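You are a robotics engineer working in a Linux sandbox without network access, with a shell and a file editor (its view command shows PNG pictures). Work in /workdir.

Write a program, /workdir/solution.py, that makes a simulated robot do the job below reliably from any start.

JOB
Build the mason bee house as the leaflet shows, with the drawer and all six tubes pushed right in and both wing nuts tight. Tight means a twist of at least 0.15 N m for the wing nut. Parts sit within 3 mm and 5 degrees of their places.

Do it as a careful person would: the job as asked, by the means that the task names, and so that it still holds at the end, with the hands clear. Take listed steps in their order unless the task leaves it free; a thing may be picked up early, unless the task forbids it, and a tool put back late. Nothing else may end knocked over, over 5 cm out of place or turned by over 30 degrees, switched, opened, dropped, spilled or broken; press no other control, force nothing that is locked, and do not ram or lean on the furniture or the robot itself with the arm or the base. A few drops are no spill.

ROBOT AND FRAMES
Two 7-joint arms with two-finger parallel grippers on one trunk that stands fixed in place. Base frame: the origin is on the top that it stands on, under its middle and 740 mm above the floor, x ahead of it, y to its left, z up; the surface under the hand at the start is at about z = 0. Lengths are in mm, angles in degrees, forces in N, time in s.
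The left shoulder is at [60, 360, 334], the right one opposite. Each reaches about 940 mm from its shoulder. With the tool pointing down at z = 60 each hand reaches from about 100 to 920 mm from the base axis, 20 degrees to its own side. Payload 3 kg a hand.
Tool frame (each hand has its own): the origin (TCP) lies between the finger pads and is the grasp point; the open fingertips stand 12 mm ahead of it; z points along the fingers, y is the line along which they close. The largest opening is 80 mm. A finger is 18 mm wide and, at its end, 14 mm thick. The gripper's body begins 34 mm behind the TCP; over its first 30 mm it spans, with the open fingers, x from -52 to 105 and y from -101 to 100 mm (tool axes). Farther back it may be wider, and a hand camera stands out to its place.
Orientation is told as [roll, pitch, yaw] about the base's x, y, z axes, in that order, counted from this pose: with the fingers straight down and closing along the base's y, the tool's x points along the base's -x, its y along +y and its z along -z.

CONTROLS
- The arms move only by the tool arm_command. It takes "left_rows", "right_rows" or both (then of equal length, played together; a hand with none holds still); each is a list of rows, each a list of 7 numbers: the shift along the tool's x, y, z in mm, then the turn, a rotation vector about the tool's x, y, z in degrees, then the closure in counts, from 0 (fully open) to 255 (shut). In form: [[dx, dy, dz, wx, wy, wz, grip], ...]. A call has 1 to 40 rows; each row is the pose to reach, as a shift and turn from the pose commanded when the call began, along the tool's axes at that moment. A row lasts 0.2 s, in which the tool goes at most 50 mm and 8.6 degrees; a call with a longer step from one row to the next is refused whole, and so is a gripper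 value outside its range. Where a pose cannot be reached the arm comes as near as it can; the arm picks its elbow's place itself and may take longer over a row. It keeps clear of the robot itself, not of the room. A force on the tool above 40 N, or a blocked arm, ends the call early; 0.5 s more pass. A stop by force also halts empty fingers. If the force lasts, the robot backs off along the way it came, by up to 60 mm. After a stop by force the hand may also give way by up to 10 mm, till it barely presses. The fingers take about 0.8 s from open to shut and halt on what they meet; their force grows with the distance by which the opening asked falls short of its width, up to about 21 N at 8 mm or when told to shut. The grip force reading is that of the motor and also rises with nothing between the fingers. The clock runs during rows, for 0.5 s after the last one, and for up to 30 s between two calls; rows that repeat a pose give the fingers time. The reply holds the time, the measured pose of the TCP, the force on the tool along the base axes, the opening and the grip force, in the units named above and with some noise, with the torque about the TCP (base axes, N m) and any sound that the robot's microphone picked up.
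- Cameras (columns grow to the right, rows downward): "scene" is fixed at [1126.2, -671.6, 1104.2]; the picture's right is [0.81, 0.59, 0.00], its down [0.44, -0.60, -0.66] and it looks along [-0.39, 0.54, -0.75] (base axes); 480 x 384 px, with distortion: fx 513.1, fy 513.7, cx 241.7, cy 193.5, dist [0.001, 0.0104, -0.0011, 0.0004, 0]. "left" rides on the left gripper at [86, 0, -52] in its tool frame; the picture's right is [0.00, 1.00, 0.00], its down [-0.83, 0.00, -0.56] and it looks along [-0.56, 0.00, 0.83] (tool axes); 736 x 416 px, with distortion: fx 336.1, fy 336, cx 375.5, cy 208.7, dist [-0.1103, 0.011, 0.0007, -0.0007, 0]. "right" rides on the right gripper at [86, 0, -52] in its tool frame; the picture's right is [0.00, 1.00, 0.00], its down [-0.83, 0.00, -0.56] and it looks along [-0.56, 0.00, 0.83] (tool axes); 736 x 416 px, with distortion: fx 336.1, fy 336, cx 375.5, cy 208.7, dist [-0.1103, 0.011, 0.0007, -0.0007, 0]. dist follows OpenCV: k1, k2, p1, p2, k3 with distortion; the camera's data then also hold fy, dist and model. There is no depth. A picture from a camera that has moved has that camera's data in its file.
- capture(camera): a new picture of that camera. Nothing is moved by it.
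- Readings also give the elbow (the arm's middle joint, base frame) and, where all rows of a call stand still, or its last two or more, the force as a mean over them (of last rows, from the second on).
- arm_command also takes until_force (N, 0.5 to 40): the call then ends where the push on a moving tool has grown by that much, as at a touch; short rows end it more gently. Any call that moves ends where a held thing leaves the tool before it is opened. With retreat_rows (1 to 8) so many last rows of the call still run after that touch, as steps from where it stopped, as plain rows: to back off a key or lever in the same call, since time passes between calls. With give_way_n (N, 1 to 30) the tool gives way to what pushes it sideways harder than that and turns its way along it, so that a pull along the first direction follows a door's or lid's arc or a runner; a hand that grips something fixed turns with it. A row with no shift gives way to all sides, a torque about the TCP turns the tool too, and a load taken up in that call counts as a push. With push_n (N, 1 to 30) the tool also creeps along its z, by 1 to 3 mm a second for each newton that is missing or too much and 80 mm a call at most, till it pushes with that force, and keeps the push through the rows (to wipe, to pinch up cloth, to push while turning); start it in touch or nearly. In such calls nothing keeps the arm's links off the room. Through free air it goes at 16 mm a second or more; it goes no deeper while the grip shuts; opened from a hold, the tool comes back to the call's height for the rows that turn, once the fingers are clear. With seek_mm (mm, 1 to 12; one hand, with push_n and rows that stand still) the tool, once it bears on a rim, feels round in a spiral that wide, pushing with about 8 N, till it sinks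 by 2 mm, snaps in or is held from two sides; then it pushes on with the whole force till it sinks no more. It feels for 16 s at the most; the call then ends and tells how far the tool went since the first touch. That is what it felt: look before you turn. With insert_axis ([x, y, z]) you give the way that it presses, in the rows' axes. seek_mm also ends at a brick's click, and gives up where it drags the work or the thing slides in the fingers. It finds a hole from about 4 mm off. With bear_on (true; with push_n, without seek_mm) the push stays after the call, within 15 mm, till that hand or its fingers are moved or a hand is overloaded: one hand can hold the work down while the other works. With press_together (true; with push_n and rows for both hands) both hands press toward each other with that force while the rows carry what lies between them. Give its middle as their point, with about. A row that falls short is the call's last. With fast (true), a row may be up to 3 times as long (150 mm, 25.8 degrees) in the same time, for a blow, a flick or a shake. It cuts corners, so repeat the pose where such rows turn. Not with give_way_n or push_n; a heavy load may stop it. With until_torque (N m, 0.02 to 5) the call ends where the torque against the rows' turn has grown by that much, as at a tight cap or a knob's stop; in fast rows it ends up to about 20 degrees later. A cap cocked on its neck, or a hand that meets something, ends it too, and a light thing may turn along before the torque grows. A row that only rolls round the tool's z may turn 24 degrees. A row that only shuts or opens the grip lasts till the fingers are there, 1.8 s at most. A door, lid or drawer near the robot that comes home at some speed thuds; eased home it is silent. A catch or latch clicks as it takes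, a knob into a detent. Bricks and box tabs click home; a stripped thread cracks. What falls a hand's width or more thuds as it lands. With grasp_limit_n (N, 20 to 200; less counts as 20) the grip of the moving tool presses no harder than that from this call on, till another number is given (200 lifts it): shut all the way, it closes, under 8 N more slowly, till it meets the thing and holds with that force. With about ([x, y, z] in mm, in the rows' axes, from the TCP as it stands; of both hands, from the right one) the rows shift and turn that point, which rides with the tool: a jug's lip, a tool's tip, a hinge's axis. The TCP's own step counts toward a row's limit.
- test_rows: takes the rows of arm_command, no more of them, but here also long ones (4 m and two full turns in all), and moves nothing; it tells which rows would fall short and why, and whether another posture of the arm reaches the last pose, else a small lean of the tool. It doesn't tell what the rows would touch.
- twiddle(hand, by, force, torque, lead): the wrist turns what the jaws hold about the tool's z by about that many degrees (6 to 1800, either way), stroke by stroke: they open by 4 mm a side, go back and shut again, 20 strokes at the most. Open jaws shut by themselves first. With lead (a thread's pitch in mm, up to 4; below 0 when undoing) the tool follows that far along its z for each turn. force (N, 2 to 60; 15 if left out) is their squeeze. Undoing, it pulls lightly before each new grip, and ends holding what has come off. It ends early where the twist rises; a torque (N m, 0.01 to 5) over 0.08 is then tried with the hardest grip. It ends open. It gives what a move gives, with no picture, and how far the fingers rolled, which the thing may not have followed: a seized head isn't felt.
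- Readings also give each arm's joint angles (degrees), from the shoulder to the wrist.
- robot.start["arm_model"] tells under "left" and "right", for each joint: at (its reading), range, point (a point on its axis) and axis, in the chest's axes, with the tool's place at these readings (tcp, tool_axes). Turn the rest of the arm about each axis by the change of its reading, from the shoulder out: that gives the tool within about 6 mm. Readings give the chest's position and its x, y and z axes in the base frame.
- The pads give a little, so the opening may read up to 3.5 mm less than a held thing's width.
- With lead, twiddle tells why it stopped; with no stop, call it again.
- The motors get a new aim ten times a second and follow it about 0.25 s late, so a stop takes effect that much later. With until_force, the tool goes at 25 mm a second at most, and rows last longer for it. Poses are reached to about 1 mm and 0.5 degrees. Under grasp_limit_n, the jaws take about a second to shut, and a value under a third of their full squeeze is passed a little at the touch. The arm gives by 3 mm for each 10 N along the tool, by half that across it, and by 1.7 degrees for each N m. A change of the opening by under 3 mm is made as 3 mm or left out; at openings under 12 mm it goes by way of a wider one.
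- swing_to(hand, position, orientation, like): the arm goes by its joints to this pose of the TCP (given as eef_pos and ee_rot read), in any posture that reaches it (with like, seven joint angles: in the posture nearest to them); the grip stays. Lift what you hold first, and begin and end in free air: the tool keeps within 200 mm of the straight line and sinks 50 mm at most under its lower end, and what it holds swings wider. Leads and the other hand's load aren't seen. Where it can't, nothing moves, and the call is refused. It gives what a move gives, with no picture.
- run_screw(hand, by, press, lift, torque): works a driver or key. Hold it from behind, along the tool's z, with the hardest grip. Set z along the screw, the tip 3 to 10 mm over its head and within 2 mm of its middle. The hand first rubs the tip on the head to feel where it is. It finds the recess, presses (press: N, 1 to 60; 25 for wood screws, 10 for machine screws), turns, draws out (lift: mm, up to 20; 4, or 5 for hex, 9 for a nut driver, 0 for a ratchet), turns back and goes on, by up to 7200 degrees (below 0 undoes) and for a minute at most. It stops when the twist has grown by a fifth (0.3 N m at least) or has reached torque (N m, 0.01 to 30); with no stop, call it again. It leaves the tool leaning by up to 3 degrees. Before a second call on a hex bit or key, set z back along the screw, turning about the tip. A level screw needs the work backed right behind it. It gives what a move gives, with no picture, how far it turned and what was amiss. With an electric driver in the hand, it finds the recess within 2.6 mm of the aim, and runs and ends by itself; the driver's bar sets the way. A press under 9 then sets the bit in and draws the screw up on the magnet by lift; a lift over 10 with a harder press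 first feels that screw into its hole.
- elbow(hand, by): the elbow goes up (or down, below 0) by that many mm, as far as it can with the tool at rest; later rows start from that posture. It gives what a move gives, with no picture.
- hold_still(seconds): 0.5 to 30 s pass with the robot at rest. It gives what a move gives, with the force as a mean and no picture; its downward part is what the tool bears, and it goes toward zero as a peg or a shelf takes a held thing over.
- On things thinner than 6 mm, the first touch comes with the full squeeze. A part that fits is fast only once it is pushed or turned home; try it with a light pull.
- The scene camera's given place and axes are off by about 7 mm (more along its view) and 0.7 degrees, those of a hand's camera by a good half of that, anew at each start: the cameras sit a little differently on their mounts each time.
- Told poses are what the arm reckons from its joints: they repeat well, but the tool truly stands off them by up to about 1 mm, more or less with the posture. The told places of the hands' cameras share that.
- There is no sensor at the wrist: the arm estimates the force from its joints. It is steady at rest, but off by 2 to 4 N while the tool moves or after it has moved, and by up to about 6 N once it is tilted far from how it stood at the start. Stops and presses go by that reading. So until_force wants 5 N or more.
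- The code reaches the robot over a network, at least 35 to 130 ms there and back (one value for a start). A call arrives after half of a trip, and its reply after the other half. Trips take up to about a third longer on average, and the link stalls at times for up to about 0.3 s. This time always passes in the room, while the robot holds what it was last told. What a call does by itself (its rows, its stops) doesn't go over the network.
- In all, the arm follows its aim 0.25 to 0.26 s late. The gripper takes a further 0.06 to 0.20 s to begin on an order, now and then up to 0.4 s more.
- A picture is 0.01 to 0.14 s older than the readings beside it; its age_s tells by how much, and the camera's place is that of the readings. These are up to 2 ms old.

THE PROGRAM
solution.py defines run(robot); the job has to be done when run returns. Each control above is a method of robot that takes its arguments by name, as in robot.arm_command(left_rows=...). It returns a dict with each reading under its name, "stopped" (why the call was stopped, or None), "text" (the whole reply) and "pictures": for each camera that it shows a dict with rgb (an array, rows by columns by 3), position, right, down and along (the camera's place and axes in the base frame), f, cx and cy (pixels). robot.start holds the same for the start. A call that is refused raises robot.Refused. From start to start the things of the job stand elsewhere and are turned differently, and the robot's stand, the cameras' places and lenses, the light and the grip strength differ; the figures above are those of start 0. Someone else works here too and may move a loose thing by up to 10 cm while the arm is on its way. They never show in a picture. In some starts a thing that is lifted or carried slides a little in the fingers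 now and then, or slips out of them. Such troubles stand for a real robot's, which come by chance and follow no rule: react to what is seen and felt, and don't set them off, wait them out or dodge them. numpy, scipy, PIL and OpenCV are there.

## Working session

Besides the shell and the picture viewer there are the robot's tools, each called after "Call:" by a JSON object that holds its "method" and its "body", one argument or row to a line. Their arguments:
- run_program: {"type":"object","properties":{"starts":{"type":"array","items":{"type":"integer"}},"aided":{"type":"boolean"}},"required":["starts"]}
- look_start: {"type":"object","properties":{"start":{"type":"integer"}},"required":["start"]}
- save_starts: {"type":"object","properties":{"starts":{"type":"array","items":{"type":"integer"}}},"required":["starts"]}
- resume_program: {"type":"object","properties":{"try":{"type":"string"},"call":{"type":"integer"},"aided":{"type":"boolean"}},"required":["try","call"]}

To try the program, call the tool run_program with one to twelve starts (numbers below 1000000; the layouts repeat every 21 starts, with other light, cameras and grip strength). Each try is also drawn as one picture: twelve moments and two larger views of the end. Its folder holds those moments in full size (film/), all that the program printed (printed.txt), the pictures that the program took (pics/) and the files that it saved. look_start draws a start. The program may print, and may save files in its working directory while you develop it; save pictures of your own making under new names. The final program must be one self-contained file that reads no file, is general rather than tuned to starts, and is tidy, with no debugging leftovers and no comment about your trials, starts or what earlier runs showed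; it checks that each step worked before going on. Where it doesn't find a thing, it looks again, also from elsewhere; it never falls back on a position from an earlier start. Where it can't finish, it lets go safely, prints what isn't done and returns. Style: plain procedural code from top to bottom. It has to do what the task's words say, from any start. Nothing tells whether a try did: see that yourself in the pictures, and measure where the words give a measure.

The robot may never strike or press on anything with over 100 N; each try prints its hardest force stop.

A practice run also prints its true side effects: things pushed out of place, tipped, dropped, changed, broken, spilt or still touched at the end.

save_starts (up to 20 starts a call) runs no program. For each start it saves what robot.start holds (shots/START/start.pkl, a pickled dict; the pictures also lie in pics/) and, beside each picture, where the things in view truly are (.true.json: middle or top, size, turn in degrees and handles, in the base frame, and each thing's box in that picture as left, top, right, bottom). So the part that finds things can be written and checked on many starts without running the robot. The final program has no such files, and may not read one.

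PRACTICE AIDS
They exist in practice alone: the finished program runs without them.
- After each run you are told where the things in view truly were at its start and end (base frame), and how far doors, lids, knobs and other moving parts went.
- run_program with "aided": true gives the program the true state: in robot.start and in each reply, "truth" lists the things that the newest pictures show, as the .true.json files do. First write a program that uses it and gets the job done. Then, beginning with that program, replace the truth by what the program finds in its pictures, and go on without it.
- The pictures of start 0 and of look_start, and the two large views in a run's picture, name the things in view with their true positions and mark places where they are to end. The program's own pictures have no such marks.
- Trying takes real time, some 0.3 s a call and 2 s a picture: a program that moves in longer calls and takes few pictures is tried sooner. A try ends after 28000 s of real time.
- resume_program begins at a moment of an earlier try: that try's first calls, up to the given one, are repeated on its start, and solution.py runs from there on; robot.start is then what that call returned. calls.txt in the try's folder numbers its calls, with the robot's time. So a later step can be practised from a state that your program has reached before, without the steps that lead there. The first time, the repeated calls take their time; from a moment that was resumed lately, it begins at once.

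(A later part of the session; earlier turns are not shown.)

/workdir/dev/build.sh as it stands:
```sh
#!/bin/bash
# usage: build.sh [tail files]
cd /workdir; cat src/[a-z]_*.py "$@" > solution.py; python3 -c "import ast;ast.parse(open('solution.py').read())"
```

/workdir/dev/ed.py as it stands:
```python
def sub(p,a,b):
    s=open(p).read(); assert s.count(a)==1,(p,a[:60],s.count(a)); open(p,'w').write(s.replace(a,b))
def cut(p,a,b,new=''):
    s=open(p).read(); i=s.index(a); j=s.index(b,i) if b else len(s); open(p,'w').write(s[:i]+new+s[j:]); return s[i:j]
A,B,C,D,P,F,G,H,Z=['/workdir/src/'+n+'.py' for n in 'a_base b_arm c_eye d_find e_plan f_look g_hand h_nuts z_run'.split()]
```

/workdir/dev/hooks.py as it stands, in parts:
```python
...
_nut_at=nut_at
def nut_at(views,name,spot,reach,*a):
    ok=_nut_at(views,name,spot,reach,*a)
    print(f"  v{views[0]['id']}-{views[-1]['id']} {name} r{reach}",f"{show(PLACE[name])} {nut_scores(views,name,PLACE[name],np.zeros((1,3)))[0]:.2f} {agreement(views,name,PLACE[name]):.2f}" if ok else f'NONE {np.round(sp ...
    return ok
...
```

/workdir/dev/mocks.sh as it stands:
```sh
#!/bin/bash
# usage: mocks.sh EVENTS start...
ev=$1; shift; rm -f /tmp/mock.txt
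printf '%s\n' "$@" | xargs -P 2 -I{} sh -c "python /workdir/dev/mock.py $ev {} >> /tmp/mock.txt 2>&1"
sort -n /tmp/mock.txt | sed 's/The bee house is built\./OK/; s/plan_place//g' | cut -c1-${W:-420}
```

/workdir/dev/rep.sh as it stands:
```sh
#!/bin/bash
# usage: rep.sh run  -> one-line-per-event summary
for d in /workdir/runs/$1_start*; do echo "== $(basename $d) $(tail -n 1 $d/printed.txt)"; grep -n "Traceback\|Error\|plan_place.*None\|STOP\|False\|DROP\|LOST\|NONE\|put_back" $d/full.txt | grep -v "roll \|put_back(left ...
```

```bash
cd /workdir && cat dev/mock.py | cut -c1-220 | sed -n 1,185p
```

```text
"""Kinematic mock: python dev/mock.py EVENTS START...   (start = layout + 21*seed; EVENTS: letters m(over) s(lip) x(miss) or -)"""
import os; os.environ['OMP_NUM_THREADS']=os.environ['OPENBLAS_NUM_THREADS']='1'
exec(open('/workdir/dev/lib.py').read())
import traceback,signal
def late(*a): raise TimeoutError
signal.signal(signal.SIGALRM,late)
cv2.setNumThreads(1)
EV=sys.argv[1]; V=os.environ.get('V')
TRUE={}; IN={}; TH={}; Q={}; GAP={}; S={}; NOTES=[]
def xy(p): return f"({p[0,3]:.0f},{p[1,3]:.0f},{yaw_of(p):.0f})"
def note(t):
    if V: print('   ',S['calls'],t)
    if not NOTES or NOTES[-1]!=t: NOTES.append(t)
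def sync():
    for n,l in IN.items(): TRUE[n]=TRUE['shell']@l
    for h,(n,g) in TH.items(): TRUE[n]=forward(h,Q[h])[0]@g
def readings(stop=None):
    r={'stopped':stop,'time_s':0}
    for h in HANDS:
        p=forward(h,Q[h])[0]
        r[h+'_eef_pos']=p[:3,3].tolist(); r[h+'_ee_rot']=Rotation.from_matrix((p@inverse(DOWN))[:3,:3]).as_euler('xyz',degrees=True).tolist()
        r[h+'_joint angles']=Q[h].tolist(); r[h+'_finger_gap']=GAP[h]; r[h+'_wrist_torque']=[0,0,0]
    return r
def watch(h):
    sync(); keep=dict(PLACE); PLACE.clear(); PLACE.update(TRUE)
    if h in TH:
        n=TH[h][0]; PLACE.pop(n)
        if n=='shell':
            for k in IN: PLACE.pop(k)
    t=forward(h,Q[h])[0]; who=S.get('doing')
    d=distances(apply(t,HAND_SKIN)).min()
    if d<1.5 and (who!='push_in' or S.get('free')): note(f'!body {h} {who}')
    if arm_room(h,Q[h],Q[other(h)])<-14: note(f'!arm {h} {who}')
    if S.get('free'):
        if distances(apply(t,skin(finger_boxes(GAP[h]),10))).min()<0.3: note(f'!fingers {h} {who}')
        if h in TH and distances(apply(t@TH[h][1],shape_of(TH[h][0])['skin'])).min()<0.5: note(f'!load {h} {who}')
    PLACE.clear(); PLACE.update(keep)
def free_spot(n,p):
    keep=dict(PLACE); PLACE.clear(); PLACE.update(TRUE); pts=apply(p,shape_of(n)['skin'])
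    g=ground_at(pts); ok=g.min()==g.max() and distances(pts,(n,*BOARDS,*(IN if n=='shell' else ()))).min()>3 and np.abs(apply(inverse(TRUE['tube board']),pts)[:,1]+10).max()<175
    z=g.max(); PLACE.clear(); PLACE.update(keep); return ok,z
def drop(n,p,far,rng):
    for k in range(200):
        a=rng.uniform(0,6.3); r=rng.uniform(0,far+k/3); st=LYING if n in NUTS else shift(0,0,6.5) if n in TUBES else np.eye(4)
        q=flat(p[0,3]+r*np.cos(a),p[1,3]+r*np.sin(a),0,yaw_of(p)+rng.uniform(-25,25))@st
        ok,z=free_spot(n,q)
        if ok: TRUE[n]=raised(q,z); sync(); note(f'*{n} to {xy(TRUE[n])}'); return True
def pushing(h):
    e=apply(inverse(TRUE['shell'])@forward(h,Q[h])[0],FINGER_EDGE[:3,3])
    for n in list(IN):
        if kind_of(n) in PUSHES:
            pt=apply(IN[n],PUSHES[kind_of(n)][0]); d=e[1]-pt[1]
            if np.hypot(*(e-pt)[[0,2]])<8 and 0<d<10:
                home=(HOMES['drawer'] if n=='drawer' else BLOCK_HOME@TUBE_HOMES[TUBES.index(n)])[1,3]-(11 if n==S['snug'] and not HOLDING else 0)
                go=np.clip(home-IN[n][1,3],0,d); IN[n]=shift(0,go,0)@IN[n]
                k=(d-go)*(0.2 if HOLDING else 1.3)
                TRUE['shell']=TRUE['shell']@flat(0,k,0,k*e[0]/34*0.25)
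                if HOLDING and d>go: return True
class Mock:
    class Refused(Exception): pass
    def event(s,h):
        S['calls']+=1; rng=S['rng']
        if 'm' in EV and S['calls']>45 and S.get('free') and rng.random()<0.008:
            n=rng.choice([n for n in ('shell','drawer','block','roof',*NUTS) if n not in IN and all(n!=k for k,_ in TH.values())] or ['shell'])
            if not HOLDING and (n!='shell' or not IN): drop(n,TRUE[n],100,rng)
        if 's' in EV and h in TH and TH[h][0] not in ('shell','guard') and S.get('free') and rng.random()<0.04:
            n,_=TH.pop(h); GAP[h]=0
            assert drop(n,TRUE[n],40,rng); return 'left the tool'
    def hold_still(s,seconds): S['calls']+=1; return readings()
    def swing_to(s,hand,position,orientation,like):
        p=shift(*position); p[:3,:3]=Rotation.from_euler('xyz',orientation,degrees=True).as_matrix(); p=p@DOWN
        b=solve(hand,p,np.array(like),0); a=Q[hand]
        if b is None: raise s.Refused()
        stops=np.linspace(a,b,int(np.abs(b-a).max()/4)+3); T=np.array([forward(hand,j)[0][:3,3] for j in stops])
        u=T[-1]-T[0]; k=np.clip((T-T[0])@u/max(u@u,1e-9),0,1)
        if np.linalg.norm(T-T[0]-k[:,None]*u,axis=1).max()>200 or T[:,2].min()<min(T[0,2],T[-1,2])-50: note('refused'); raise s.Refused()
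        for j in stops: Q[hand]=j; watch(hand)
        return readings(s.event(hand))
    def arm_command(s,left_rows=None,right_rows=None,about=None,**o):
        h='left' if left_rows else 'right'; base=forward(h,Q[h])[0]; last=np.eye(4)
        for r in left_rows or right_rows:
            st=shift(*r[:3])@turn(*r[3:6]); d,a=apart(last,st); last=st
            if d>50 or a>(24 if not np.any(np.round(r[:2]+r[3:5],6)) else 8.6): note(f'!row too long {d:.0f} {a:.0f}'); raise s.Refused()
            if d>0 or a>0:
                j=solve(h,base@st,Q[h],0)
                if j is None:
                    if 'until_force' not in o or S.get('doing')!='push_in': note(f'short {h} {S.get("doing")}')
                    break
                if 'until_force' in o and h in TH and S.get('doing') in('move','put_back') and apply(base@st@TH[h][1],shape_of(TH[h][0])['skin'])[:,2].min()<-1: return readings('force')
                if 'until_force' in o and S.get('doing')=='take' and (base@st)[2,3]<S['floor']: return readings('force')
                Q[h]=j; watch(h)
                if GAP[h]==0 and 'until_force' in o and pushing(h): return readings('force')
            g=80*(1-r[6]/255)
            if r[6]==255 and GAP[h]>1 and h not in TH and S.get('target') and apart(TRUE[S['target'][0]],PLACE[S['target'][0]])[0]<4:
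                n,w=S['target']; IN.pop(n,None); TRUE[n]=PLACE[n]; TH[h]=n,inverse(forward(h,Q[h])[0])@TRUE[n]; GAP[h]=w
            elif h in TH and r[6]<255:
                sync(); n,_=TH.pop(h); GAP[h]=g; l=inverse(TRUE['shell'])@TRUE[n]
                if n!='shell' and S.get('doing') not in ('put_back','move') and abs(l[0,3])<90 and abs(l[1,3])<110 and l[2,3]>9: IN[n]=l
            elif h not in TH: GAP[h]=g
        sync(); return readings(s.event(h))
def look(hand): S['calls']+=2; S['looks']+=1; return {'hand':hand,'tool':tool_of(hand),'gap':gap_of(hand)}
def noisy(p): r=S['rng'].normal(0,0.25,3); return shift(r[0],r[1],0)@p
def same(n):
    t=TRUE[n]
    if n in TUBES and n in PLACE and t[:3,1]@PLACE[n][:3,1]<0: TRUE[n]=t=t@turn(0,0,180)
    return t
def still_there(view,n):
    if n in TH.get('left',())[:1]+TH.get('right',())[:1]: return False
    d,a=apart(same(n),PLACE[n])
    if d<(5 if n in NUTS else 24) and a<9: put(n,noisy(TRUE[n])); return True
    note(f'lost {n}'); return False
def still_held(view,freedom=None):
    h=view['hand']
    if h in TH: HELD[h]=TH[h]
    return h in TH
def find(views,n,centre,reach):
    if views and np.all(np.abs(apply(TRUE[n],shape_of(n)['middle'])[:2]-centre)<reach): put(n,noisy(TRUE[n])); return True
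    return False
def nut_at(views,n,spot,reach,rises=(0,)):
    ok=np.abs(apply(TRUE[n],(0,0,8.5))[:2]-spot[:2]).max()<reach+2
    if ok: put(n,noisy(TRUE[n]))
    return ok
def nut_spots(views,centre,reach,count): return [np.r_[apply(TRUE[n],(0,0,8.5))[:2],8] for n in NUTS if n not in PLACE and np.all(np.abs(TRUE[n][:2,3]-centre)<reach)]
def candidates(views,n,*a): return [(TRUE[n],1)]
def adjust(views,poses,*a,**k): return dict(poses)
def fit(views,n,p,*a): return p,1
def table_tint(v): return 0
def short_of_home(view,n,home):
    PLACE[n]=TRUE[n]; return (TRUE['shell']@home)[:3,3]@(TRUE['shell'][:3,:3]@way_in(n))-TRUE[n][:3,3]@(TRUE['shell'][:3,:3]@way_in(n)) if n in IN else None
def stroke(hand,start):
    roll(hand,180); S['strokes']+=1
    if S['strokes']%3==0:
        for n in NUTS:
            if n in IN: IN[n][2,3]=146.5
        sync(); return True
def tag(name,**kw):
    f=globals()[name]
    def g(*a,**k):
        old={x:S.get(x) for x in ('doing','free','target')}
        if name=='travel': S['free']=True
        else: S['doing']=name
        if name=='take': S['target']=a[1],a[2][1]; S['floor']=(PLACE[a[1]]@a[2][0])[2,3]-1
        if name=='enter' and 'x' in EV and S['rng'].random()<0.15:
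            settle(a[0],carried(a[0],on_way(a[1],a[2],0))); TRUE['shell']=TRUE['shell']@flat(0,6*bool(way_in(a[1])[1]),0,S['rng'].normal(0,1.5)); sync(); aim(a[0],7); r=False; S.update(old); return r
        t=time.process_time(); r=f(*a,**k); t=time.process_time()-t; S.update(old)
        txt=f"{name}({','.join(x for x in a if isinstance(x,str))})"
        if name=='plan_place': note(f"{txt}{r and xy(r[0])}{'%.0fs'%t if t>8 else ''}")
        elif name in FAILS and (r is None or isinstance(r,(bool,np.bool_)) and not r):
            note(f"{txt} failed"+(f" in {old['doing']}" if name=='travel' else ''))
            if name=='travel' and V:
                h,g_=a; j=solve(h,g_,spare=2); print('  FROM',show(tool_of(h)),np.round(joints_of(h)),'%.0f'%way_room(h,joints_of(h)),'TO',show(g_),j is not None and (np.round(j),'%.0f'%way_room(h,j)))
                pickle.dump((dict(PLACE),dict(FITTED),dict(HELD),ROBOT['now'],h,g_),open('/tmp/travel.pkl','wb'))
        elif V: print('     ',S['calls'],txt)
        return r
    globals()[name]=g
FAILS=('travel','take','move','line_up','enter','push_in','set_on','turn_down','check_house','find_again','arrange','build_in','seat')
for n in FAILS+('plan_place','put_back','steady','stand_up','back_up','release','let_go','front_view','views_round','overviews'): 
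    if n!='let_go': tag(n)
def trial(start):
    for t in (TRUE,IN,TH,S,NOTES): t.clear()
    rng=np.random.default_rng(start); setup(start%21); TRUE.update(PLACE); TRUE['stand']=TRUE['guard']
    if start>20:
        for n in ('shell','drawer','block',*NUTS):
            if n in TRUE: TRUE[n]=flat(*TRUE[n][:2,3]+rng.normal(0,0.7,2),0,rng.normal(0,0.5))@shift(*-TRUE[n][:2,3],0)@TRUE[n]
    if 'nut 2' not in TRUE: TRUE['nut 2']=(flat(356.5,-99.9,0,141)@LYING if start%21==1 else flat(520,-100,8,30)@LYING)
    st=pickle.load(open(f'/workdir/shots/{start%21}/start.pkl','rb'))
    S.update(calls=0,looks=0,strokes=0,rng=rng,snug=rng.choice(TUBES))
    for h in HANDS: Q[h]=np.array(st[h+'_joint angles']); GAP[h]=80
    m=Mock(); m.start={**st,**readings()}; t=time.process_time()
    _s=survey
    def sv():
        r=_s(); tb=[TRUE[n] for n in TUBES]
        for n in TUBES: TRUE[n]=min(tb,key=lambda p:apart(p,PLACE[n])[0])
        return r
    globals()['survey']=sv
    out=sys.stdout; import io; buf=io.StringIO()
    try:
        if not V: sys.stdout=buf
        signal.alarm(300)
        run(m)
    except Exception: NOTES.insert(0,' '.join(traceback.format_exc()[-900:].replace('^','').replace('~','').split())[-330:])
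    finally: sys.stdout=out; globals()['survey']=_s
    print(f"{start}/{start%21} {buf.getvalue().strip()[:24]} c{S['calls']} {time.process_time()-t:.0f}s end{xy(TRUE['shell'])} | "+'; '.join(NOTES[:14]),flush=True)
    if len(FITTED)<12: pickle.dump((dict(PLACE),dict(FITTED),dict(TRUE)),open(f'/tmp/fail{start}.pkl','wb'))
for s in sys.argv[2:]: trial(int(s))
```

```bash
cd /workdir && sed -i 's/^def stroke(hand,start):/def stroke(hand,start,twists):/' dev/mock.py && dev/build.sh dev/hooks.py dev/main.py && W=200 timeout 570 dev/mocks.sh - 0 1 2 3 4 5 6 7 8 9 10 11 12 13
```

```text
0/0 OK c767 64s end(535,15,2) | (nut 1)(515,-174,128); (shell)(535,10,-105); (shell)(535,-7,-0); (nut 1)(515,-174,38); (nut 2)(413,-157,114); travel(right) failed in stand_up; travel(left) failed in s
1/1 OK c715 90s end(569,62,-13) | (nut 1)(493,-107,80); (shell)(564,43,-15)8s; (nut 1)(493,-107,20); (nut 2)(408,-107,111); travel(right) failed in steady
2/2 OK c676 79s end(479,-88,17) | (shell)(485,-108,15); (nut 1)(481,-240,33); (nut 2)(413,-240,27); travel(left) failed in steady
3/3 OK c689 72s end(492,64,15) | (shell)(498,42,15)16s; (nut 1)(511,-107,50); (nut 2)(409,-141,127); travel(left) failed in steady
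4/4 OK c649 48s end(536,67,-0) | (shell)(536,42,-0); (nut 2)(447,-141,-124); travel(left) failed in steady
5/5 OK c646 49s end(530,63,-0) | (shell)(513,60,-105); (shell)(530,43,-0); travel(left) failed in steady
6/6 OK c694 82s end(486,-86,17) | (nut 1)(506,-240,-27); (shell)(492,-107,15); (nut 1)(506,-240,3); (nut 2)(404,-308,137); travel(left) failed in steady
7/7 OK c697 52s end(465,-37,17) | (nut 1)(501,-224,122); (shell)(470,-58,15); (nut 1)(501,-224,62); (nut 2)(416,-241,130)
8/8 OK c661 57s end(513,-21,0) | (shell)(513,-41,-0); (nut 1)(476,-191,-44); travel(left) failed in steady
9/9 OK c685 50s end(456,-16,79) | (nut 1)(481,-173,-19); (nut 2)(430,-207,-151); (nut 2)(430,-224,-121)
10/10 OK c657 61s end(496,-22,15) | (nut 1)None; arrange(nut 1) failed; (shell)(501,-40,15)13s; (nut 1)(532,-173,7); travel(left) failed in steady
11/11 OK c634 49s end(531,63,-2) | (drawer)(640,274,-90); (shell)(531,59,105); (shell)(531,42,-0); travel(left) failed in steady; !arm left release
12/12 OK c694 80s end(497,81,-2) | (nut 1)None; arrange(nut 1) failed; (shell)(496,60,-0); (nut 1)(527,-90,28); (nut 2)(442,-107,-63); travel(right) failed in steady
13/13 OK c700 55s end(530,61,2) | (nut 1)(510,-90,32); (shell)(530,42,-0); (nut 2)(425,-107,-170); travel(left) failed in steady
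```

Call:
{"method": "run_program", "body": {
  "starts": [114,115,116,117,118,119,120,122]
}}

```text
start 114: the program ran to its end; ended at 148 s after 88 calls; force stops 0; side effects: none; picture: runs/041_start114/film.png
truly, at the start (base frame, mm): bee house shell middle [479.0, -21.0, 78.0], turned 77.0 degrees; cocoon drawer middle [664.0, 190.0, 21.0], turned -94.0 degrees; nest block middle [417.0, -355.0, 50.0], turned -91.0 degrees; nest tube middle [633.0, -355.0, 22.0], turned 90.0 degrees; nest tube middle [633.0, -323.0, 22.0], turned 90.0 degrees; nest tube middle [633.0, -291.0, 22.0], turned 90.0 degrees; nest tube middle [633.0, -259.0, 22.0], turned 90.0 degrees; nest tube middle [633.0, -227.0, 22.0], turned 90.0 degrees; nest tube middle [633.0, -195.0, 22.0], turned 90.0 degrees; bird guard middle [595.0, 310.0, 52.0], turned 180.0 degrees; bee house roof middle [484.0, 185.0, 22.0], turned 90.0 degrees; wing nut middle [475.0, -144.0, 7.0], turned -19.0 degrees; wing nut middle [418.0, -174.0, 15.0], turned -91.0 degrees; bee roof board middle [545.0, 210.0, 13.0], turned 90.0 degrees; nest tube board middle [545.0, -275.0, 11.0], turned 90.0 degrees
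truly, at the end (base frame, mm): bee house shell middle [479.0, -21.0, 78.0], turned 77.0 degrees; cocoon drawer middle [664.0, 190.0, 21.0], turned -94.0 degrees; nest block middle [417.0, -355.0, 50.0], turned -91.0 degrees; nest tube middle [633.0, -355.0, 22.0], turned 90.0 degrees; nest tube middle [633.0, -323.0, 22.0], turned 90.0 degrees; nest tube middle [633.0, -291.0, 22.0], turned 90.0 degrees; nest tube middle [633.0, -259.0, 22.0], turned 90.0 degrees; nest tube middle [633.0, -227.0, 22.0], turned 90.0 degrees; nest tube middle [633.0, -195.0, 22.0], turned 90.0 degrees; bird guard middle [595.0, 310.0, 52.0], turned 180.0 degrees; bee house roof middle [484.0, 185.0, 22.0], turned 90.0 degrees; wing nut middle [475.0, -144.0, 7.0], turned -19.0 degrees; wing nut middle [418.0, -174.0, 15.0], turned -91.0 degrees; nest tube board middle [545.0, -275.0, 11.0], turned 90.0 degrees; bee house leaflet middle [186.0, 49.0, 133.0], turned 94.0 degrees; kitchen scale middle [280.0, 700.0, 169.0], turned -90.0 degrees
                  ~~~~~~~~~~~^^^^^^^^^^^^^^^^^^
  File "solution.py", line 2233, in g
    b=get().copy(); ok=f(view,*a); n=HELD[view['hand']][0] if held else a[0]
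                       ~^^^^^^^^^
  File "solution.py", line 1572, in still_there
    return nut_at([view], name, np.r_[middle_of(name)[:2], floor_of(name)], 7, enough=0.1)
TypeError: nut_at() got an unexpected keyword argument 'enough'
Not done: drawer, block, tube 1, tube 2, tube 3, tube 4, tube 5, tube 6, guard, roof, nut 1, nut 2 cpu 29

start 115: the program ran to its end; ended at 718 s after 528 calls; force stops 0; side effects: none; picture: runs/041_start115/film.png
truly, at the start (base frame, mm): bee house shell middle [478.0, -36.0, 78.0], turned 93.0 degrees; cocoon drawer middle [665.0, 136.0, 21.0], turned -109.0 degrees; nest block middle [399.0, -319.0, 50.0], turned -56.0 degrees; nest tube middle [633.0, -355.0, 22.0], turned 90.0 degrees; nest tube middle [633.0, -323.0, 22.0], turned 90.0 degrees; nest tube middle [633.0, -291.0, 22.0], turned 90.0 degrees; nest tube middle [633.0, -259.0, 22.0], turned 90.0 degrees; nest tube middle [633.0, -227.0, 22.0], turned 90.0 degrees; nest tube middle [633.0, -195.0, 22.0], turned 90.0 degrees; bird guard middle [595.0, 310.0, 52.0], turned 180.0 degrees; bee house roof middle [484.0, 185.0, 22.0], turned 90.0 degrees; wing nut middle [550.0, -142.0, 7.0], turned 7.0 degrees; wing nut middle [406.0, -196.0, 15.0], turned -39.0 degrees; nest tube board middle [545.0, -275.0, 11.0], turned 90.0 degrees; bee house leaflet middle [199.0, 55.0, 133.0], turned 92.0 degrees; bee roof board middle [545.0, 210.0, 13.0], turned 90.0 degrees
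truly, at the end (base frame, mm): bee house shell middle [500.0, -27.0, 78.0], turned 15.0 degrees; cocoon drawer middle [513.0, -79.0, 25.0], turned 15.0 degrees; nest block middle [494.0, -8.0, 90.0], turned 15.0 degrees; nest tube middle [464.0, -31.0, 65.0], turned 15.0 degrees; nest tube middle [497.0, -22.0, 65.0], turned 15.0 degrees; nest tube middle [531.0, -13.0, 65.0], turned 15.0 degrees; nest tube middle [464.0, -30.0, 95.0], turned 15.0 degrees; nest tube middle [497.0, -21.0, 95.0], turned -165.0 degrees; nest tube middle [530.0, -12.0, 95.0], turned 15.0 degrees; bird guard middle [517.0, -97.0, 92.0], turned -165.0 degrees; bee house roof middle [484.0, 185.0, 22.0], turned 90.0 degrees; wing nut middle [550.0, -142.0, 7.0], turned 7.0 degrees; wing nut middle [408.0, -197.0, 15.0], turned -39.0 degrees; nest tube board middle [545.0, -274.0, 11.0], turned 90.0 degrees; bee roof board middle [545.0, 210.0, 13.0], turned 90.0 degrees; kitchen scale middle [280.0, 700.0, 169.0], turned -90.0 degrees
                  ~~~~~~~~~~~^^^^^^^^^^^^^^^^^^
  File "solution.py", line 2233, in g
    b=get().copy(); ok=f(view,*a); n=HELD[view['hand']][0] if held else a[0]
                       ~^^^^^^^^^
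  File "solution.py", line 1572, in still_there
    return nut_at([view], name, np.r_[middle_of(name)[:2], floor_of(name)], 7, enough=0.1)
TypeError: nut_at() got an unexpected keyword argument 'enough'
Not done: roof, nut 1, nut 2 cpu 62

start 116: the program ran to its end; ended at 864 s after 608 calls; force stops 0; side effects: none; picture: runs/041_start116/film.png
truly, at the start (base frame, mm): bee house shell middle [526.0, 54.0, 78.0], turned -24.0 degrees; cocoon drawer middle [667.0, 278.0, 21.0], turned -169.0 degrees; nest block middle [380.0, -235.0, 49.0], turned 92.0 degrees; nest tube middle [633.0, -255.0, 22.0], turned 90.0 degrees; nest tube middle [633.0, -223.0, 22.0], turned 90.0 degrees; nest tube middle [633.0, -191.0, 22.0], turned 90.0 degrees; nest tube middle [633.0, -159.0, 22.0], turned 90.0 degrees; nest tube middle [633.0, -127.0, 22.0], turned 90.0 degrees; nest tube middle [633.0, -95.0, 22.0], turned 90.0 degrees; bird guard middle [590.0, 405.0, 52.0], turned 178.0 degrees; bee house roof middle [474.0, 284.0, 22.0], turned 88.0 degrees; wing nut middle [500.0, -105.0, 16.0], turned 90.0 degrees; wing nut middle [430.0, -105.0, 16.0], turned 90.0 degrees; bee roof board middle [536.0, 307.0, 13.0], turned 88.0 degrees; nest tube board middle [545.0, -175.0, 11.0], turned 90.0 degrees
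truly, at the end (base frame, mm): bee house shell middle [448.0, 40.0, 78.0], turned 15.0 degrees; cocoon drawer middle [462.0, -11.0, 25.0], turned 16.0 degrees; nest block middle [443.0, 60.0, 90.0], turned 15.0 degrees; nest tube middle [413.0, 37.0, 65.0], turned 15.0 degrees; nest tube middle [447.0, 47.0, 65.0], turned 15.0 degrees; nest tube middle [480.0, 56.0, 65.0], turned 15.0 degrees; nest tube middle [415.0, 38.0, 95.0], turned 15.0 degrees; nest tube middle [446.0, 46.0, 95.0], turned 15.0 degrees; nest tube middle [480.0, 55.0, 95.0], turned 15.0 degrees; bird guard middle [466.0, -29.0, 92.0], turned 15.0 degrees; bee house roof middle [474.0, 284.0, 22.0], turned 88.0 degrees; wing nut middle [434.0, -150.0, 16.0], turned 91.0 degrees; wing nut middle [430.0, -105.0, 16.0], turned 90.0 degrees; nest tube board middle [545.0, -175.0, 11.0], turned 90.0 degrees; bee house leaflet middle [200.0, -9.0, 133.0], turned 85.0 degrees; bee roof board middle [536.0, 307.0, 13.0], turned 88.0 degrees
                  ~~~~~~~~~~~^^^^^^^^^^^^^^^^^^
  File "solution.py", line 2233, in g
    b=get().copy(); ok=f(view,*a); n=HELD[view['hand']][0] if held else a[0]
                       ~^^^^^^^^^
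  File "solution.py", line 1572, in still_there
    return nut_at([view], name, np.r_[middle_of(name)[:2], floor_of(name)], 7, enough=0.1)
TypeError: nut_at() got an unexpected keyword argument 'enough'
Not done: roof, nut 1, nut 2 cpu 65

start 117: the program ran to its end; ended at 785 s after 554 calls; force stops 0; side effects: none; picture: runs/041_start117/film.png
truly, at the start (base frame, mm): bee house shell middle [474.0, 60.0, 78.0], turned 90.0 degrees; cocoon drawer middle [622.0, 214.0, 21.0], turned -86.0 degrees; nest block middle [430.0, -203.0, 50.0], turned 90.0 degrees; nest tube middle [633.0, -255.0, 22.0], turned 90.0 degrees; nest tube middle [633.0, -223.0, 22.0], turned 90.0 degrees; nest tube middle [633.0, -191.0, 22.0], turned 90.0 degrees; nest tube middle [633.0, -159.0, 22.0], turned 90.0 degrees; nest tube middle [633.0, -127.0, 22.0], turned 90.0 degrees; nest tube middle [633.0, -95.0, 22.0], turned 90.0 degrees; bird guard middle [554.0, 407.0, 52.0], turned 179.0 degrees; bee house roof middle [442.0, 284.0, 22.0], turned 89.0 degrees; wing nut middle [527.0, -55.0, 7.0], turned 118.0 degrees; wing nut middle [443.0, -94.0, 15.0], turned -123.0 degrees; bee roof board middle [503.0, 308.0, 13.0], turned 89.0 degrees; nest tube board middle [545.0, -175.0, 11.0], turned 90.0 degrees; bee house leaflet middle [172.0, -23.0, 133.0], turned 88.0 degrees
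truly, at the end (base frame, mm): bee house shell middle [498.0, 60.0, 78.0], turned 0.0 degrees; cocoon drawer middle [497.0, 7.0, 25.0], turned 0.0 degrees; nest block middle [498.0, 80.0, 90.0], turned 0.0 degrees; nest tube middle [464.0, 66.0, 65.0], turned 0.0 degrees; nest tube middle [498.0, 66.0, 65.0], turned 0.0 degrees; nest tube middle [532.0, 66.0, 65.0], turned 0.0 degrees; nest tube middle [463.0, 67.0, 95.0], turned 0.0 degrees; nest tube middle [498.0, 66.0, 95.0], turned 0.0 degrees; nest tube middle [532.0, 66.0, 95.0], turned -1.0 degrees; bird guard middle [498.0, -11.0, 92.0], turned 180.0 degrees; bee house roof middle [442.0, 284.0, 22.0], turned 89.0 degrees; wing nut middle [527.0, -55.0, 7.0], turned 118.0 degrees; wing nut middle [442.0, -96.0, 15.0], turned -123.0 degrees; nest tube board middle [545.0, -175.0, 11.0], turned 90.0 degrees; bee house leaflet middle [172.0, -23.0, 133.0], turned 88.0 degrees; bee roof board middle [503.0, 308.0, 13.0], turned 89.0 degrees
                  ~~~~~~~~~~~^^^^^^^^^^^^^^^^^^
  File "solution.py", line 2233, in g
    b=get().copy(); ok=f(view,*a); n=HELD[view['hand']][0] if held else a[0]
                       ~^^^^^^^^^
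  File "solution.py", line 1572, in still_there
    return nut_at([view], name, np.r_[middle_of(name)[:2], floor_of(name)], 7, enough=0.1)
TypeError: nut_at() got an unexpected keyword argument 'enough'
Not done: roof, nut 1, nut 2 cpu 69

start 118: the program ran to its end; ended at 93 s after 46 calls; force stops 0; side effects: none; picture: runs/041_start118/film.png
truly, at the start (base frame, mm): bee house shell middle [519.0, 51.0, 78.0], turned 84.0 degrees; cocoon drawer middle [652.0, 257.0, 21.0], turned 61.0 degrees; nest block middle [433.0, -263.0, 50.0], turned -11.0 degrees; nest tube middle [633.0, -255.0, 22.0], turned 90.0 degrees; nest tube middle [633.0, -223.0, 22.0], turned 90.0 degrees; nest tube middle [633.0, -191.0, 22.0], turned 90.0 degrees; nest tube middle [633.0, -159.0, 22.0], turned 90.0 degrees; nest tube middle [633.0, -127.0, 22.0], turned 90.0 degrees; nest tube middle [633.0, -95.0, 22.0], turned 90.0 degrees; bird guard middle [565.0, 408.0, 52.0], turned -180.0 degrees; bee house roof middle [455.0, 283.0, 22.0], turned 90.0 degrees; wing nut middle [530.0, -72.0, 15.0], turned 92.0 degrees; wing nut middle [426.0, -91.0, 15.0], turned 160.0 degrees; bee roof board middle [516.0, 308.0, 13.0], turned 90.0 degrees; nest tube board middle [545.0, -175.0, 11.0], turned 90.0 degrees
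truly, at the end (base frame, mm): bee house shell middle [519.0, 51.0, 78.0], turned 84.0 degrees; cocoon drawer middle [652.0, 257.0, 21.0], turned 61.0 degrees; nest block middle [433.0, -263.0, 50.0], turned -11.0 degrees; nest tube middle [633.0, -255.0, 22.0], turned 90.0 degrees; nest tube middle [633.0, -223.0, 22.0], turned 90.0 degrees; nest tube middle [633.0, -191.0, 22.0], turned 90.0 degrees; nest tube middle [633.0, -159.0, 22.0], turned 90.0 degrees; nest tube middle [633.0, -127.0, 22.0], turned 90.0 degrees; nest tube middle [633.0, -95.0, 22.0], turned 90.0 degrees; bird guard middle [565.0, 408.0, 52.0], turned -180.0 degrees; bee house roof middle [455.0, 283.0, 22.0], turned 90.0 degrees; wing nut middle [530.0, -72.0, 15.0], turned 92.0 degrees; wing nut middle [426.0, -91.0, 15.0], turned 160.0 degrees; nest tube board middle [545.0, -175.0, 11.0], turned 90.0 degrees; bee house leaflet middle [198.0, 8.0, 133.0], turned 80.0 degrees; bee roof board middle [516.0, 308.0, 13.0], turned 90.0 degrees
                  ~~~~~~~~~~~^^^^^^^^^^^^^^^^^^
  File "solution.py", line 2233, in g
    b=get().copy(); ok=f(view,*a); n=HELD[view['hand']][0] if held else a[0]
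                       ~^^^^^^^^^
  File "solution.py", line 1572, in still_there
    return nut_at([view], name, np.r_[middle_of(name)[:2], floor_of(name)], 7, enough=0.1)
TypeError: nut_at() got an unexpected keyword argument 'enough'
Not done: drawer, block, tube 1, tube 2, tube 3, tube 4, tube 5, tube 6, guard, roof, nut 1, nut 2 cpu 27

start 119: the program ran to its end; ended at 722 s after 535 calls; force stops 0; side effects: none; picture: runs/041_start119/film.png
truly, at the start (base frame, mm): bee house shell middle [492.0, 62.0, 78.0], turned -154.0 degrees; cocoon drawer middle [649.0, 275.0, 21.0], turned 90.0 degrees; nest block middle [412.0, -190.0, 50.0], turned 7.0 degrees; nest tube middle [633.0, -255.0, 22.0], turned 90.0 degrees; nest tube middle [633.0, -223.0, 22.0], turned 90.0 degrees; nest tube middle [633.0, -191.0, 22.0], turned 90.0 degrees; nest tube middle [633.0, -159.0, 22.0], turned 90.0 degrees; nest tube middle [633.0, -127.0, 22.0], turned 90.0 degrees; nest tube middle [633.0, -95.0, 22.0], turned 90.0 degrees; bird guard middle [595.0, 410.0, 52.0], turned -180.0 degrees; bee house roof middle [484.0, 285.0, 22.0], turned 90.0 degrees; wing nut middle [516.0, -78.0, 15.0], turned -73.0 degrees; wing nut middle [330.0, -79.0, 7.0], turned -107.0 degrees; bee roof board middle [545.0, 310.0, 13.0], turned 90.0 degrees; nest tube board middle [545.0, -175.0, 11.0], turned 90.0 degrees
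truly, at the end (base frame, mm): bee house shell middle [502.0, 44.0, 78.0], turned 0.0 degrees; cocoon drawer middle [502.0, -8.0, 25.0], turned 0.0 degrees; nest block middle [502.0, 65.0, 90.0], turned 0.0 degrees; nest tube middle [468.0, 50.0, 65.0], turned 0.0 degrees; nest tube middle [501.0, 51.0, 65.0], turned 0.0 degrees; nest tube middle [536.0, 51.0, 65.0], turned 0.0 degrees; nest tube middle [467.0, 50.0, 95.0], turned 0.0 degrees; nest tube middle [502.0, 50.0, 95.0], turned 0.0 degrees; nest tube middle [537.0, 51.0, 95.0], turned 0.0 degrees; bird guard middle [502.0, -28.0, 92.0], turned 180.0 degrees; bee house roof middle [484.0, 285.0, 22.0], turned 90.0 degrees; wing nut middle [498.0, -89.0, 15.0], turned -24.0 degrees; wing nut middle [330.0, -79.0, 7.0], turned -107.0 degrees; bee house leaflet middle [187.0, -13.0, 133.0], turned 92.0 degrees; nest tube board middle [545.0, -175.0, 11.0], turned 90.0 degrees; apricot jar board middle [455.0, -185.0, -293.0], turned 90.0 degrees
                  ~~~~~~~~~~~^^^^^^^^^^^^^^^^^^
  File "solution.py", line 2233, in g
    b=get().copy(); ok=f(view,*a); n=HELD[view['hand']][0] if held else a[0]
                       ~^^^^^^^^^
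  File "solution.py", line 1572, in still_there
    return nut_at([view], name, np.r_[middle_of(name)[:2], floor_of(name)], 7, enough=0.1)
TypeError: nut_at() got an unexpected keyword argument 'enough'
Not done: roof, nut 1, nut 2 cpu 58

start 120: the program ran to its end; ended at 902 s after 588 calls; force stops 0; side effects: none; picture: runs/041_start120/film.png
truly, at the start (base frame, mm): bee house shell middle [467.0, -57.0, 78.0], turned 7.0 degrees; cocoon drawer middle [645.0, 129.0, 21.0], turned -168.0 degrees; nest block middle [429.0, -313.0, 50.0], turned 144.0 degrees; nest tube middle [633.0, -355.0, 22.0], turned 90.0 degrees; nest tube middle [633.0, -323.0, 22.0], turned 90.0 degrees; nest tube middle [633.0, -291.0, 22.0], turned 90.0 degrees; nest tube middle [633.0, -259.0, 22.0], turned 90.0 degrees; nest tube middle [633.0, -227.0, 22.0], turned 90.0 degrees; nest tube middle [633.0, -195.0, 22.0], turned 90.0 degrees; bird guard middle [580.0, 314.0, 52.0], turned 178.0 degrees; bee house roof middle [464.0, 194.0, 22.0], turned 88.0 degrees; wing nut middle [525.0, -192.0, 15.0], turned 10.0 degrees; wing nut middle [349.0, -187.0, 7.0], turned 163.0 degrees; nest tube board middle [545.0, -275.0, 11.0], turned 90.0 degrees; bee roof board middle [526.0, 216.0, 13.0], turned 88.0 degrees
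truly, at the end (base frame, mm): bee house shell middle [465.0, -37.0, 78.0], turned 18.0 degrees; cocoon drawer middle [481.0, -88.0, 25.0], turned 18.0 degrees; nest block middle [459.0, -17.0, 90.0], turned 18.0 degrees; nest tube middle [432.0, -45.0, 65.0], turned 19.0 degrees; nest tube middle [467.0, -45.0, 65.0], turned 18.0 degrees; nest tube middle [496.0, -21.0, 65.0], turned 19.0 degrees; nest tube middle [430.0, -42.0, 95.0], turned 18.0 degrees; nest tube middle [463.0, -31.0, 95.0], turned 18.0 degrees; nest tube middle [496.0, -20.0, 95.0], turned 18.0 degrees; bird guard middle [487.0, -105.0, 92.0], turned 18.0 degrees; bee house roof middle [464.0, 194.0, 22.0], turned 88.0 degrees; wing nut middle [523.0, -191.0, 15.0], turned 10.0 degrees; wing nut middle [349.0, -187.0, 7.0], turned 163.0 degrees; bee house leaflet middle [184.0, -81.0, 133.0], turned 92.0 degrees; nest tube board middle [545.0, -274.0, 11.0], turned 90.0 degrees; bee roof board middle [526.0, 216.0, 13.0], turned 88.0 degrees
                  ~~~~~~~~~~~^^^^^^^^^^^^^^^^^^
  File "solution.py", line 2233, in g
    b=get().copy(); ok=f(view,*a); n=HELD[view['hand']][0] if held else a[0]
                       ~^^^^^^^^^
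  File "solution.py", line 1572, in still_there
    return nut_at([view], name, np.r_[middle_of(name)[:2], floor_of(name)], 7, enough=0.1)
TypeError: nut_at() got an unexpected keyword argument 'enough'
Not done: roof, nut 1, nut 2 cpu 61

start 122: the program ran to its end; ended at 724 s after 535 calls; force stops 0; side effects: none; picture: runs/041_start122/film.png
truly, at the start (base frame, mm): bee house shell middle [520.0, 59.0, 78.0], turned -158.0 degrees; cocoon drawer middle [673.0, 315.0, 21.0], turned -101.0 degrees; nest block middle [421.0, -231.0, 50.0], turned -41.0 degrees; nest tube middle [633.0, -255.0, 22.0], turned 90.0 degrees; nest tube middle [633.0, -223.0, 22.0], turned 90.0 degrees; nest tube middle [633.0, -191.0, 22.0], turned 90.0 degrees; nest tube middle [633.0, -159.0, 22.0], turned 90.0 degrees; nest tube middle [633.0, -127.0, 22.0], turned 90.0 degrees; nest tube middle [633.0, -95.0, 22.0], turned 90.0 degrees; bird guard middle [595.0, 410.0, 52.0], turned 180.0 degrees; bee house roof middle [484.0, 285.0, 22.0], turned 90.0 degrees; wing nut middle [501.0, -78.0, 15.0], turned 68.0 degrees; wing nut middle [430.0, -105.0, 16.0], turned 90.0 degrees; nest tube board middle [545.0, -175.0, 11.0], turned 90.0 degrees; bee roof board middle [545.0, 310.0, 13.0], turned 90.0 degrees
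truly, at the end (base frame, mm): bee house shell middle [536.0, 42.0, 78.0], turned 0.0 degrees; cocoon drawer middle [538.0, -11.0, 25.0], turned 1.0 degrees; nest block middle [537.0, 62.0, 90.0], turned 0.0 degrees; nest tube middle [502.0, 48.0, 65.0], turned 0.0 degrees; nest tube middle [536.0, 48.0, 65.0], turned 0.0 degrees; nest tube middle [571.0, 48.0, 65.0], turned 0.0 degrees; nest tube middle [503.0, 48.0, 95.0], turned 0.0 degrees; nest tube middle [537.0, 48.0, 95.0], turned 0.0 degrees; nest tube middle [570.0, 48.0, 95.0], turned 0.0 degrees; bird guard middle [538.0, -29.0, 92.0], turned -179.0 degrees; bee house roof middle [484.0, 285.0, 22.0], turned 90.0 degrees; wing nut middle [518.0, -86.0, 15.0], turned 21.0 degrees; wing nut middle [435.0, -108.0, 16.0], turned 89.0 degrees; nest tube board middle [548.0, -181.0, 11.0], turned 89.0 degrees; bee house leaflet middle [172.0, -47.0, 133.0], turned 89.0 degrees; bee roof board middle [545.0, 310.0, 13.0], turned 90.0 degrees
                  ~~~~~~~~~~~^^^^^^^^^^^^^^^^^^
  File "solution.py", line 2233, in g
    b=get().copy(); ok=f(view,*a); n=HELD[view['hand']][0] if held else a[0]
                       ~^^^^^^^^^
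  File "solution.py", line 1572, in still_there
    return nut_at([view], name, np.r_[middle_of(name)[:2], floor_of(name)], 7, enough=0.1)
TypeError: nut_at() got an unexpected keyword argument 'enough'
Not done: roof, nut 1, nut 2 cpu 58
```

```bash
cd /workdir && python - <<'EOF'
import sys; sys.path.insert(0,'/workdir/dev')
from ed import *
sub('dev/hooks.py','def nut_at(views,name,spot,reach,*a):\n    ok=_nut_at(views,name,spot,reach,*a)','def nut_at(views,name,spot,reach,*a,**k):\n    ok=_nut_at(views,name,spot,reach,*a,**k)')
EOF
sed -i 's/def nut_at(views,n,spot,reach,rises=(0,)):/def nut_at(views,n,spot,reach,rises=(0,),enough=0):/' dev/mock.py; sed -n '/MARK block/,/MARK tube 6/p' runs/041_start120/full.txt | cut -c1-150
```

```text
MARK block call=178 t=273.1
  v27 tube 1 (0.2,-2.2,-0.1|-0.0 -0.0 -0.0) 0.80
  v28 held tube 1 (0.1,1.7,-0.0|0.0 -0.0 -0.2) 0.95
  v29 held tube 1 (-0.1,0.0,-0.0|0.0 0.0 0.1) 0.98
  v29 shell (-0.5,0.1,-0.3|0.0 -0.0 0.1) 0.84
  v30 held tube 1 (-0.0,-0.0,-0.0|0.0 0.0 0.0) 0.95
  v30 shell (0.3,-0.3,-0.3|-0.0 0.0 -0.1) 0.70
  v31 held tube 1 (-0.0,0.0,-0.0|0.0 -0.0 0.0) 0.95
  v31 shell (0.0,0.1,-0.2|-0.0 -0.0 -0.1) 0.69
enter(right,tube 1) -> True c217
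  v32 tube 1 (0.1,0.1,-0.1|0.1 -0.0 0.1) 0.84
  v33 shell (0.2,0.9,-0.3|0.0 -0.0 -0.5) 0.80
push_in(right,tube 1) = -0.7 c227
MARK tube 1 call=227 t=335.0
  v34 tube 2 (0.2,-0.7,-0.0|0.0 0.0 -0.0) 0.86
  v35 held tube 2 (-0.1,0.4,-0.0|0.0 -0.0 -0.2) 0.94
  v36 held tube 2 (0.0,0.1,-0.0|0.0 -0.0 -0.0) 0.96
  v36 shell (-0.7,-0.2,-0.0|-0.0 0.0 0.4) 0.82
  v37 held tube 2 (0.0,0.0,-0.0|0.0 0.0 -0.1) 0.96
  v37 shell (0.4,0.1,-0.7|0.0 0.0 -0.1) 0.66
  v38 held tube 2 (0.0,-0.0,-0.0|0.0 0.0 -0.0) 0.95
  v38 shell (-0.1,0.3,-0.5|-0.0 -0.0 -0.1) 0.66
enter(right,tube 2) -> True c266
  v39 tube 2 (-0.3,-0.3,-0.1|0.1 0.0 -0.1) 0.72
  v40 shell (0.6,-0.2,-0.2|0.0 0.0 -0.1) 0.78
push_in(right,tube 2) = -0.7 c276
MARK tube 2 call=276 t=396.4
  v41 tube 3 (0.1,-2.3,-0.2|-0.0 0.0 0.1) 0.74
  v42 held tube 3 (-0.4,-2.0,-16.9|-8.7 0.0 0.1) 0.91
  v43 held tube 3 (-0.6,0.2,-1.3|-2.3 0.0 0.7) 0.98
  v43 shell (-0.7,0.5,-0.4|-0.0 -0.0 0.1) 0.86
  v44 held tube 3 (0.1,-0.0,-0.0|-0.0 0.0 -0.1) 0.94
  v44 shell (-0.1,-0.3,-0.5|-0.0 -0.0 0.0) 0.65
  v45 held tube 3 (0.2,0.0,0.0|-0.0 0.0 -0.1) 0.93
  v45 shell (0.2,0.0,-0.2|-0.0 -0.0 0.1) 0.63
enter(right,tube 3) -> True c315
  v46 tube 3 (0.1,1.1,-0.1|0.1 0.0 -0.4) 0.65
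  v47 shell (-0.3,8.9,0.1|0.0 -0.0 1.5) 0.69
push_in(right,tube 3) = 8.3 c325
backing left (33.9,98.5,74.5|-180.0 -55.0 -90.0)
  STOP c338 right [505.9, -96.8, 74.1] F[-4.0, -5.2, 6.0]  the force on the tool changed by 
  v48 shell LOST(0.0,0.0,0.0|0.0 0.0 0.0) 0.21
push_in(right,tube 3) = None c342
  v49 shell (4.3,4.3,-0.7|-0.0 0.0 1.2) 0.80
backing left (33.9,98.5,74.5|180.0 -55.0 -90.0)
  STOP c361 right [503.7, -91.6, 79.1] F[-4.2, -4.2, -0.4]  the force on the tool changed by 
  v50 shell (3.5,2.4,0.5|0.0 0.0 1.4) 0.63
  v51 shell (-0.6,0.3,-0.2|-0.0 -0.0 -0.2) 0.82
push_in(right,tube 3) = -6.1 c369
MARK tube 3 call=369 t=619.5
  v52 tube 4 (1.1,-0.1,-0.0|-0.0 -0.0 0.0) 0.89
  v53 held tube 4 (0.5,0.1,-0.0|0.0 0.0 -0.2) 0.96
  v54 held tube 4 (-0.0,0.1,-0.0|0.0 -0.0 -0.0) 0.96
  v54 shell (-0.5,-0.4,-0.1|0.0 0.0 0.5) 0.68
  v55 held tube 4 (0.0,0.0,-0.0|0.0 -0.0 -0.0) 0.98
  v55 shell (0.7,0.2,-0.2|-0.0 -0.0 -0.5) 0.63
  v56 held tube 4 (0.1,-0.0,-0.0|0.0 0.0 -0.1) 0.98
  v56 shell (-0.3,-0.0,0.0|0.0 0.0 0.0) 0.64
enter(right,tube 4) -> True c406
  v57 tube 4 (0.0,-0.0,-0.1|0.1 0.0 -0.0) 0.82
  v58 shell (0.0,0.5,0.2|-0.0 0.0 -0.2) 0.78
push_in(right,tube 4) = -0.7 c416
MARK tube 4 call=416 t=678.8
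  v59 tube 5 (1.5,-0.3,0.0|-0.0 -0.0 0.0) 0.84
  v60 held tube 5 (-0.1,0.1,-0.0|0.0 -0.0 -0.4) 0.96
  v61 held tube 5 (-0.0,0.1,-0.0|0.0 -0.0 0.0) 0.98
  v61 shell (-0.1,0.1,-0.5|0.0 -0.0 -0.1) 0.68
  v62 held tube 5 (-0.0,-0.0,-0.0|0.0 0.0 0.0) 0.97
  v62 shell (-0.1,-0.1,-0.5|0.0 0.0 0.2) 0.64
  v63 held tube 5 (-0.0,0.0,-0.0|0.0 -0.0 -0.0) 0.98
  v63 shell (0.3,-0.2,-0.4|-0.0 0.0 -0.0) 0.65
enter(right,tube 5) -> True c453
  v64 tube 5 (-0.0,0.3,-0.2|0.1 -0.0 0.2) 0.75
  v65 shell (-0.0,0.2,0.2|0.0 0.0 -0.0) 0.76
push_in(right,tube 5) = -0.6 c463
MARK tube 5 call=463 t=736.4
  v66 tube 6 (1.3,0.1,-0.0|0.0 -0.0 0.1) 0.88
  v67 held tube 6 (0.1,0.1,-0.0|0.0 -0.0 0.5) 0.96
  v68 held tube 6 (0.0,0.0,-0.0|0.0 -0.0 -0.0) 0.98
  v68 shell (0.2,-0.3,-0.7|-0.0 -0.0 -0.3) 0.68
  v69 held tube 6 (0.1,-0.0,-0.0|0.0 0.0 -0.1) 0.97
  v69 shell (0.0,0.3,-0.2|0.0 0.0 0.2) 0.53
  v70 held tube 6 (0.1,0.0,-0.0|0.0 0.0 -0.1) 0.95
  v70 shell (-0.5,0.1,0.0|-0.0 0.0 0.2) 0.62
enter(right,tube 6) -> True c500
  v71 tube 6 (-0.1,-0.1,-0.1|0.1 -0.0 0.1) 0.86
  v72 shell (0.4,0.7,-0.1|0.0 0.0 0.1) 0.70
push_in(right,tube 6) = -0.9 c510
MARK tube 6 call=510 t=795.6
```

```bash
cd /workdir && dev/rep.sh 041 130 12 | grep -v "Traceback\|TypeError"
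```

```text
== 041_start114 Not done: drawer, block, tube 1, tube 2, tube 3, tube 4, tube 5, tube 6, guard, roof, nut 1, nut 2 cpu 29
1:find(block) -> False c24
2:find(block) -> False c26
== 041_start115 Not done: roof, nut 1, nut 2 cpu 62
4:plan_place nut 2 (549.9,-134.0,6.9|90.0 0.0 5.8) -> None 1s
5:arrange(nut 2) -> False c41
95:enter(right,tube 5) -> False c393
== 041_start116 Not done: roof, nut 1, nut 2 cpu 65
30:arrange(shell) -> False c153
113:arrange(tube 6) -> False c462
119:arrange(shell) -> False c483
122:arrange(tube 6) -> False c495
124:arrange(shell) -> False c495
== 041_start117 Not done: roof, nut 1, nut 2 cpu 69
1:find(block) -> False c24
2:find(block) -> False c26
6:plan_place nut 2 (519.5,-59.9,6.9|90.0 0.0 117.6) -> None 6s
7:arrange(nut 2) -> False c84
== 041_start118 Not done: drawer, block, tube 1, tube 2, tube 3, tube 4, tube 5, tube 6, guard, roof, nut 1, nut 2 cpu 27
== 041_start119 Not done: roof, nut 1, nut 2 cpu 58
== 041_start120 Not done: roof, nut 1, nut 2 cpu 61
76:  STOP c338 right [505.9, -96.8, 74.1] F[-4.0, -5.2, 6.0]  the force on the tool changed by 
77:  v48 shell LOST(0.0,0.0,0.0|0.0 0.0 0.0) 0.21
81:  STOP c361 right [503.7, -91.6, 79.1] F[-4.2, -4.2, -0.4]  the force on the tool changed by 
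135:  STOP c553 left [486.8, -105.3, 152.1] F[0.8, -0.2, 1.0]  the force on the tool changed by 
136:enter(left,guard) -> False c553
== 041_start122 Not done: roof, nut 1, nut 2 cpu 58
```

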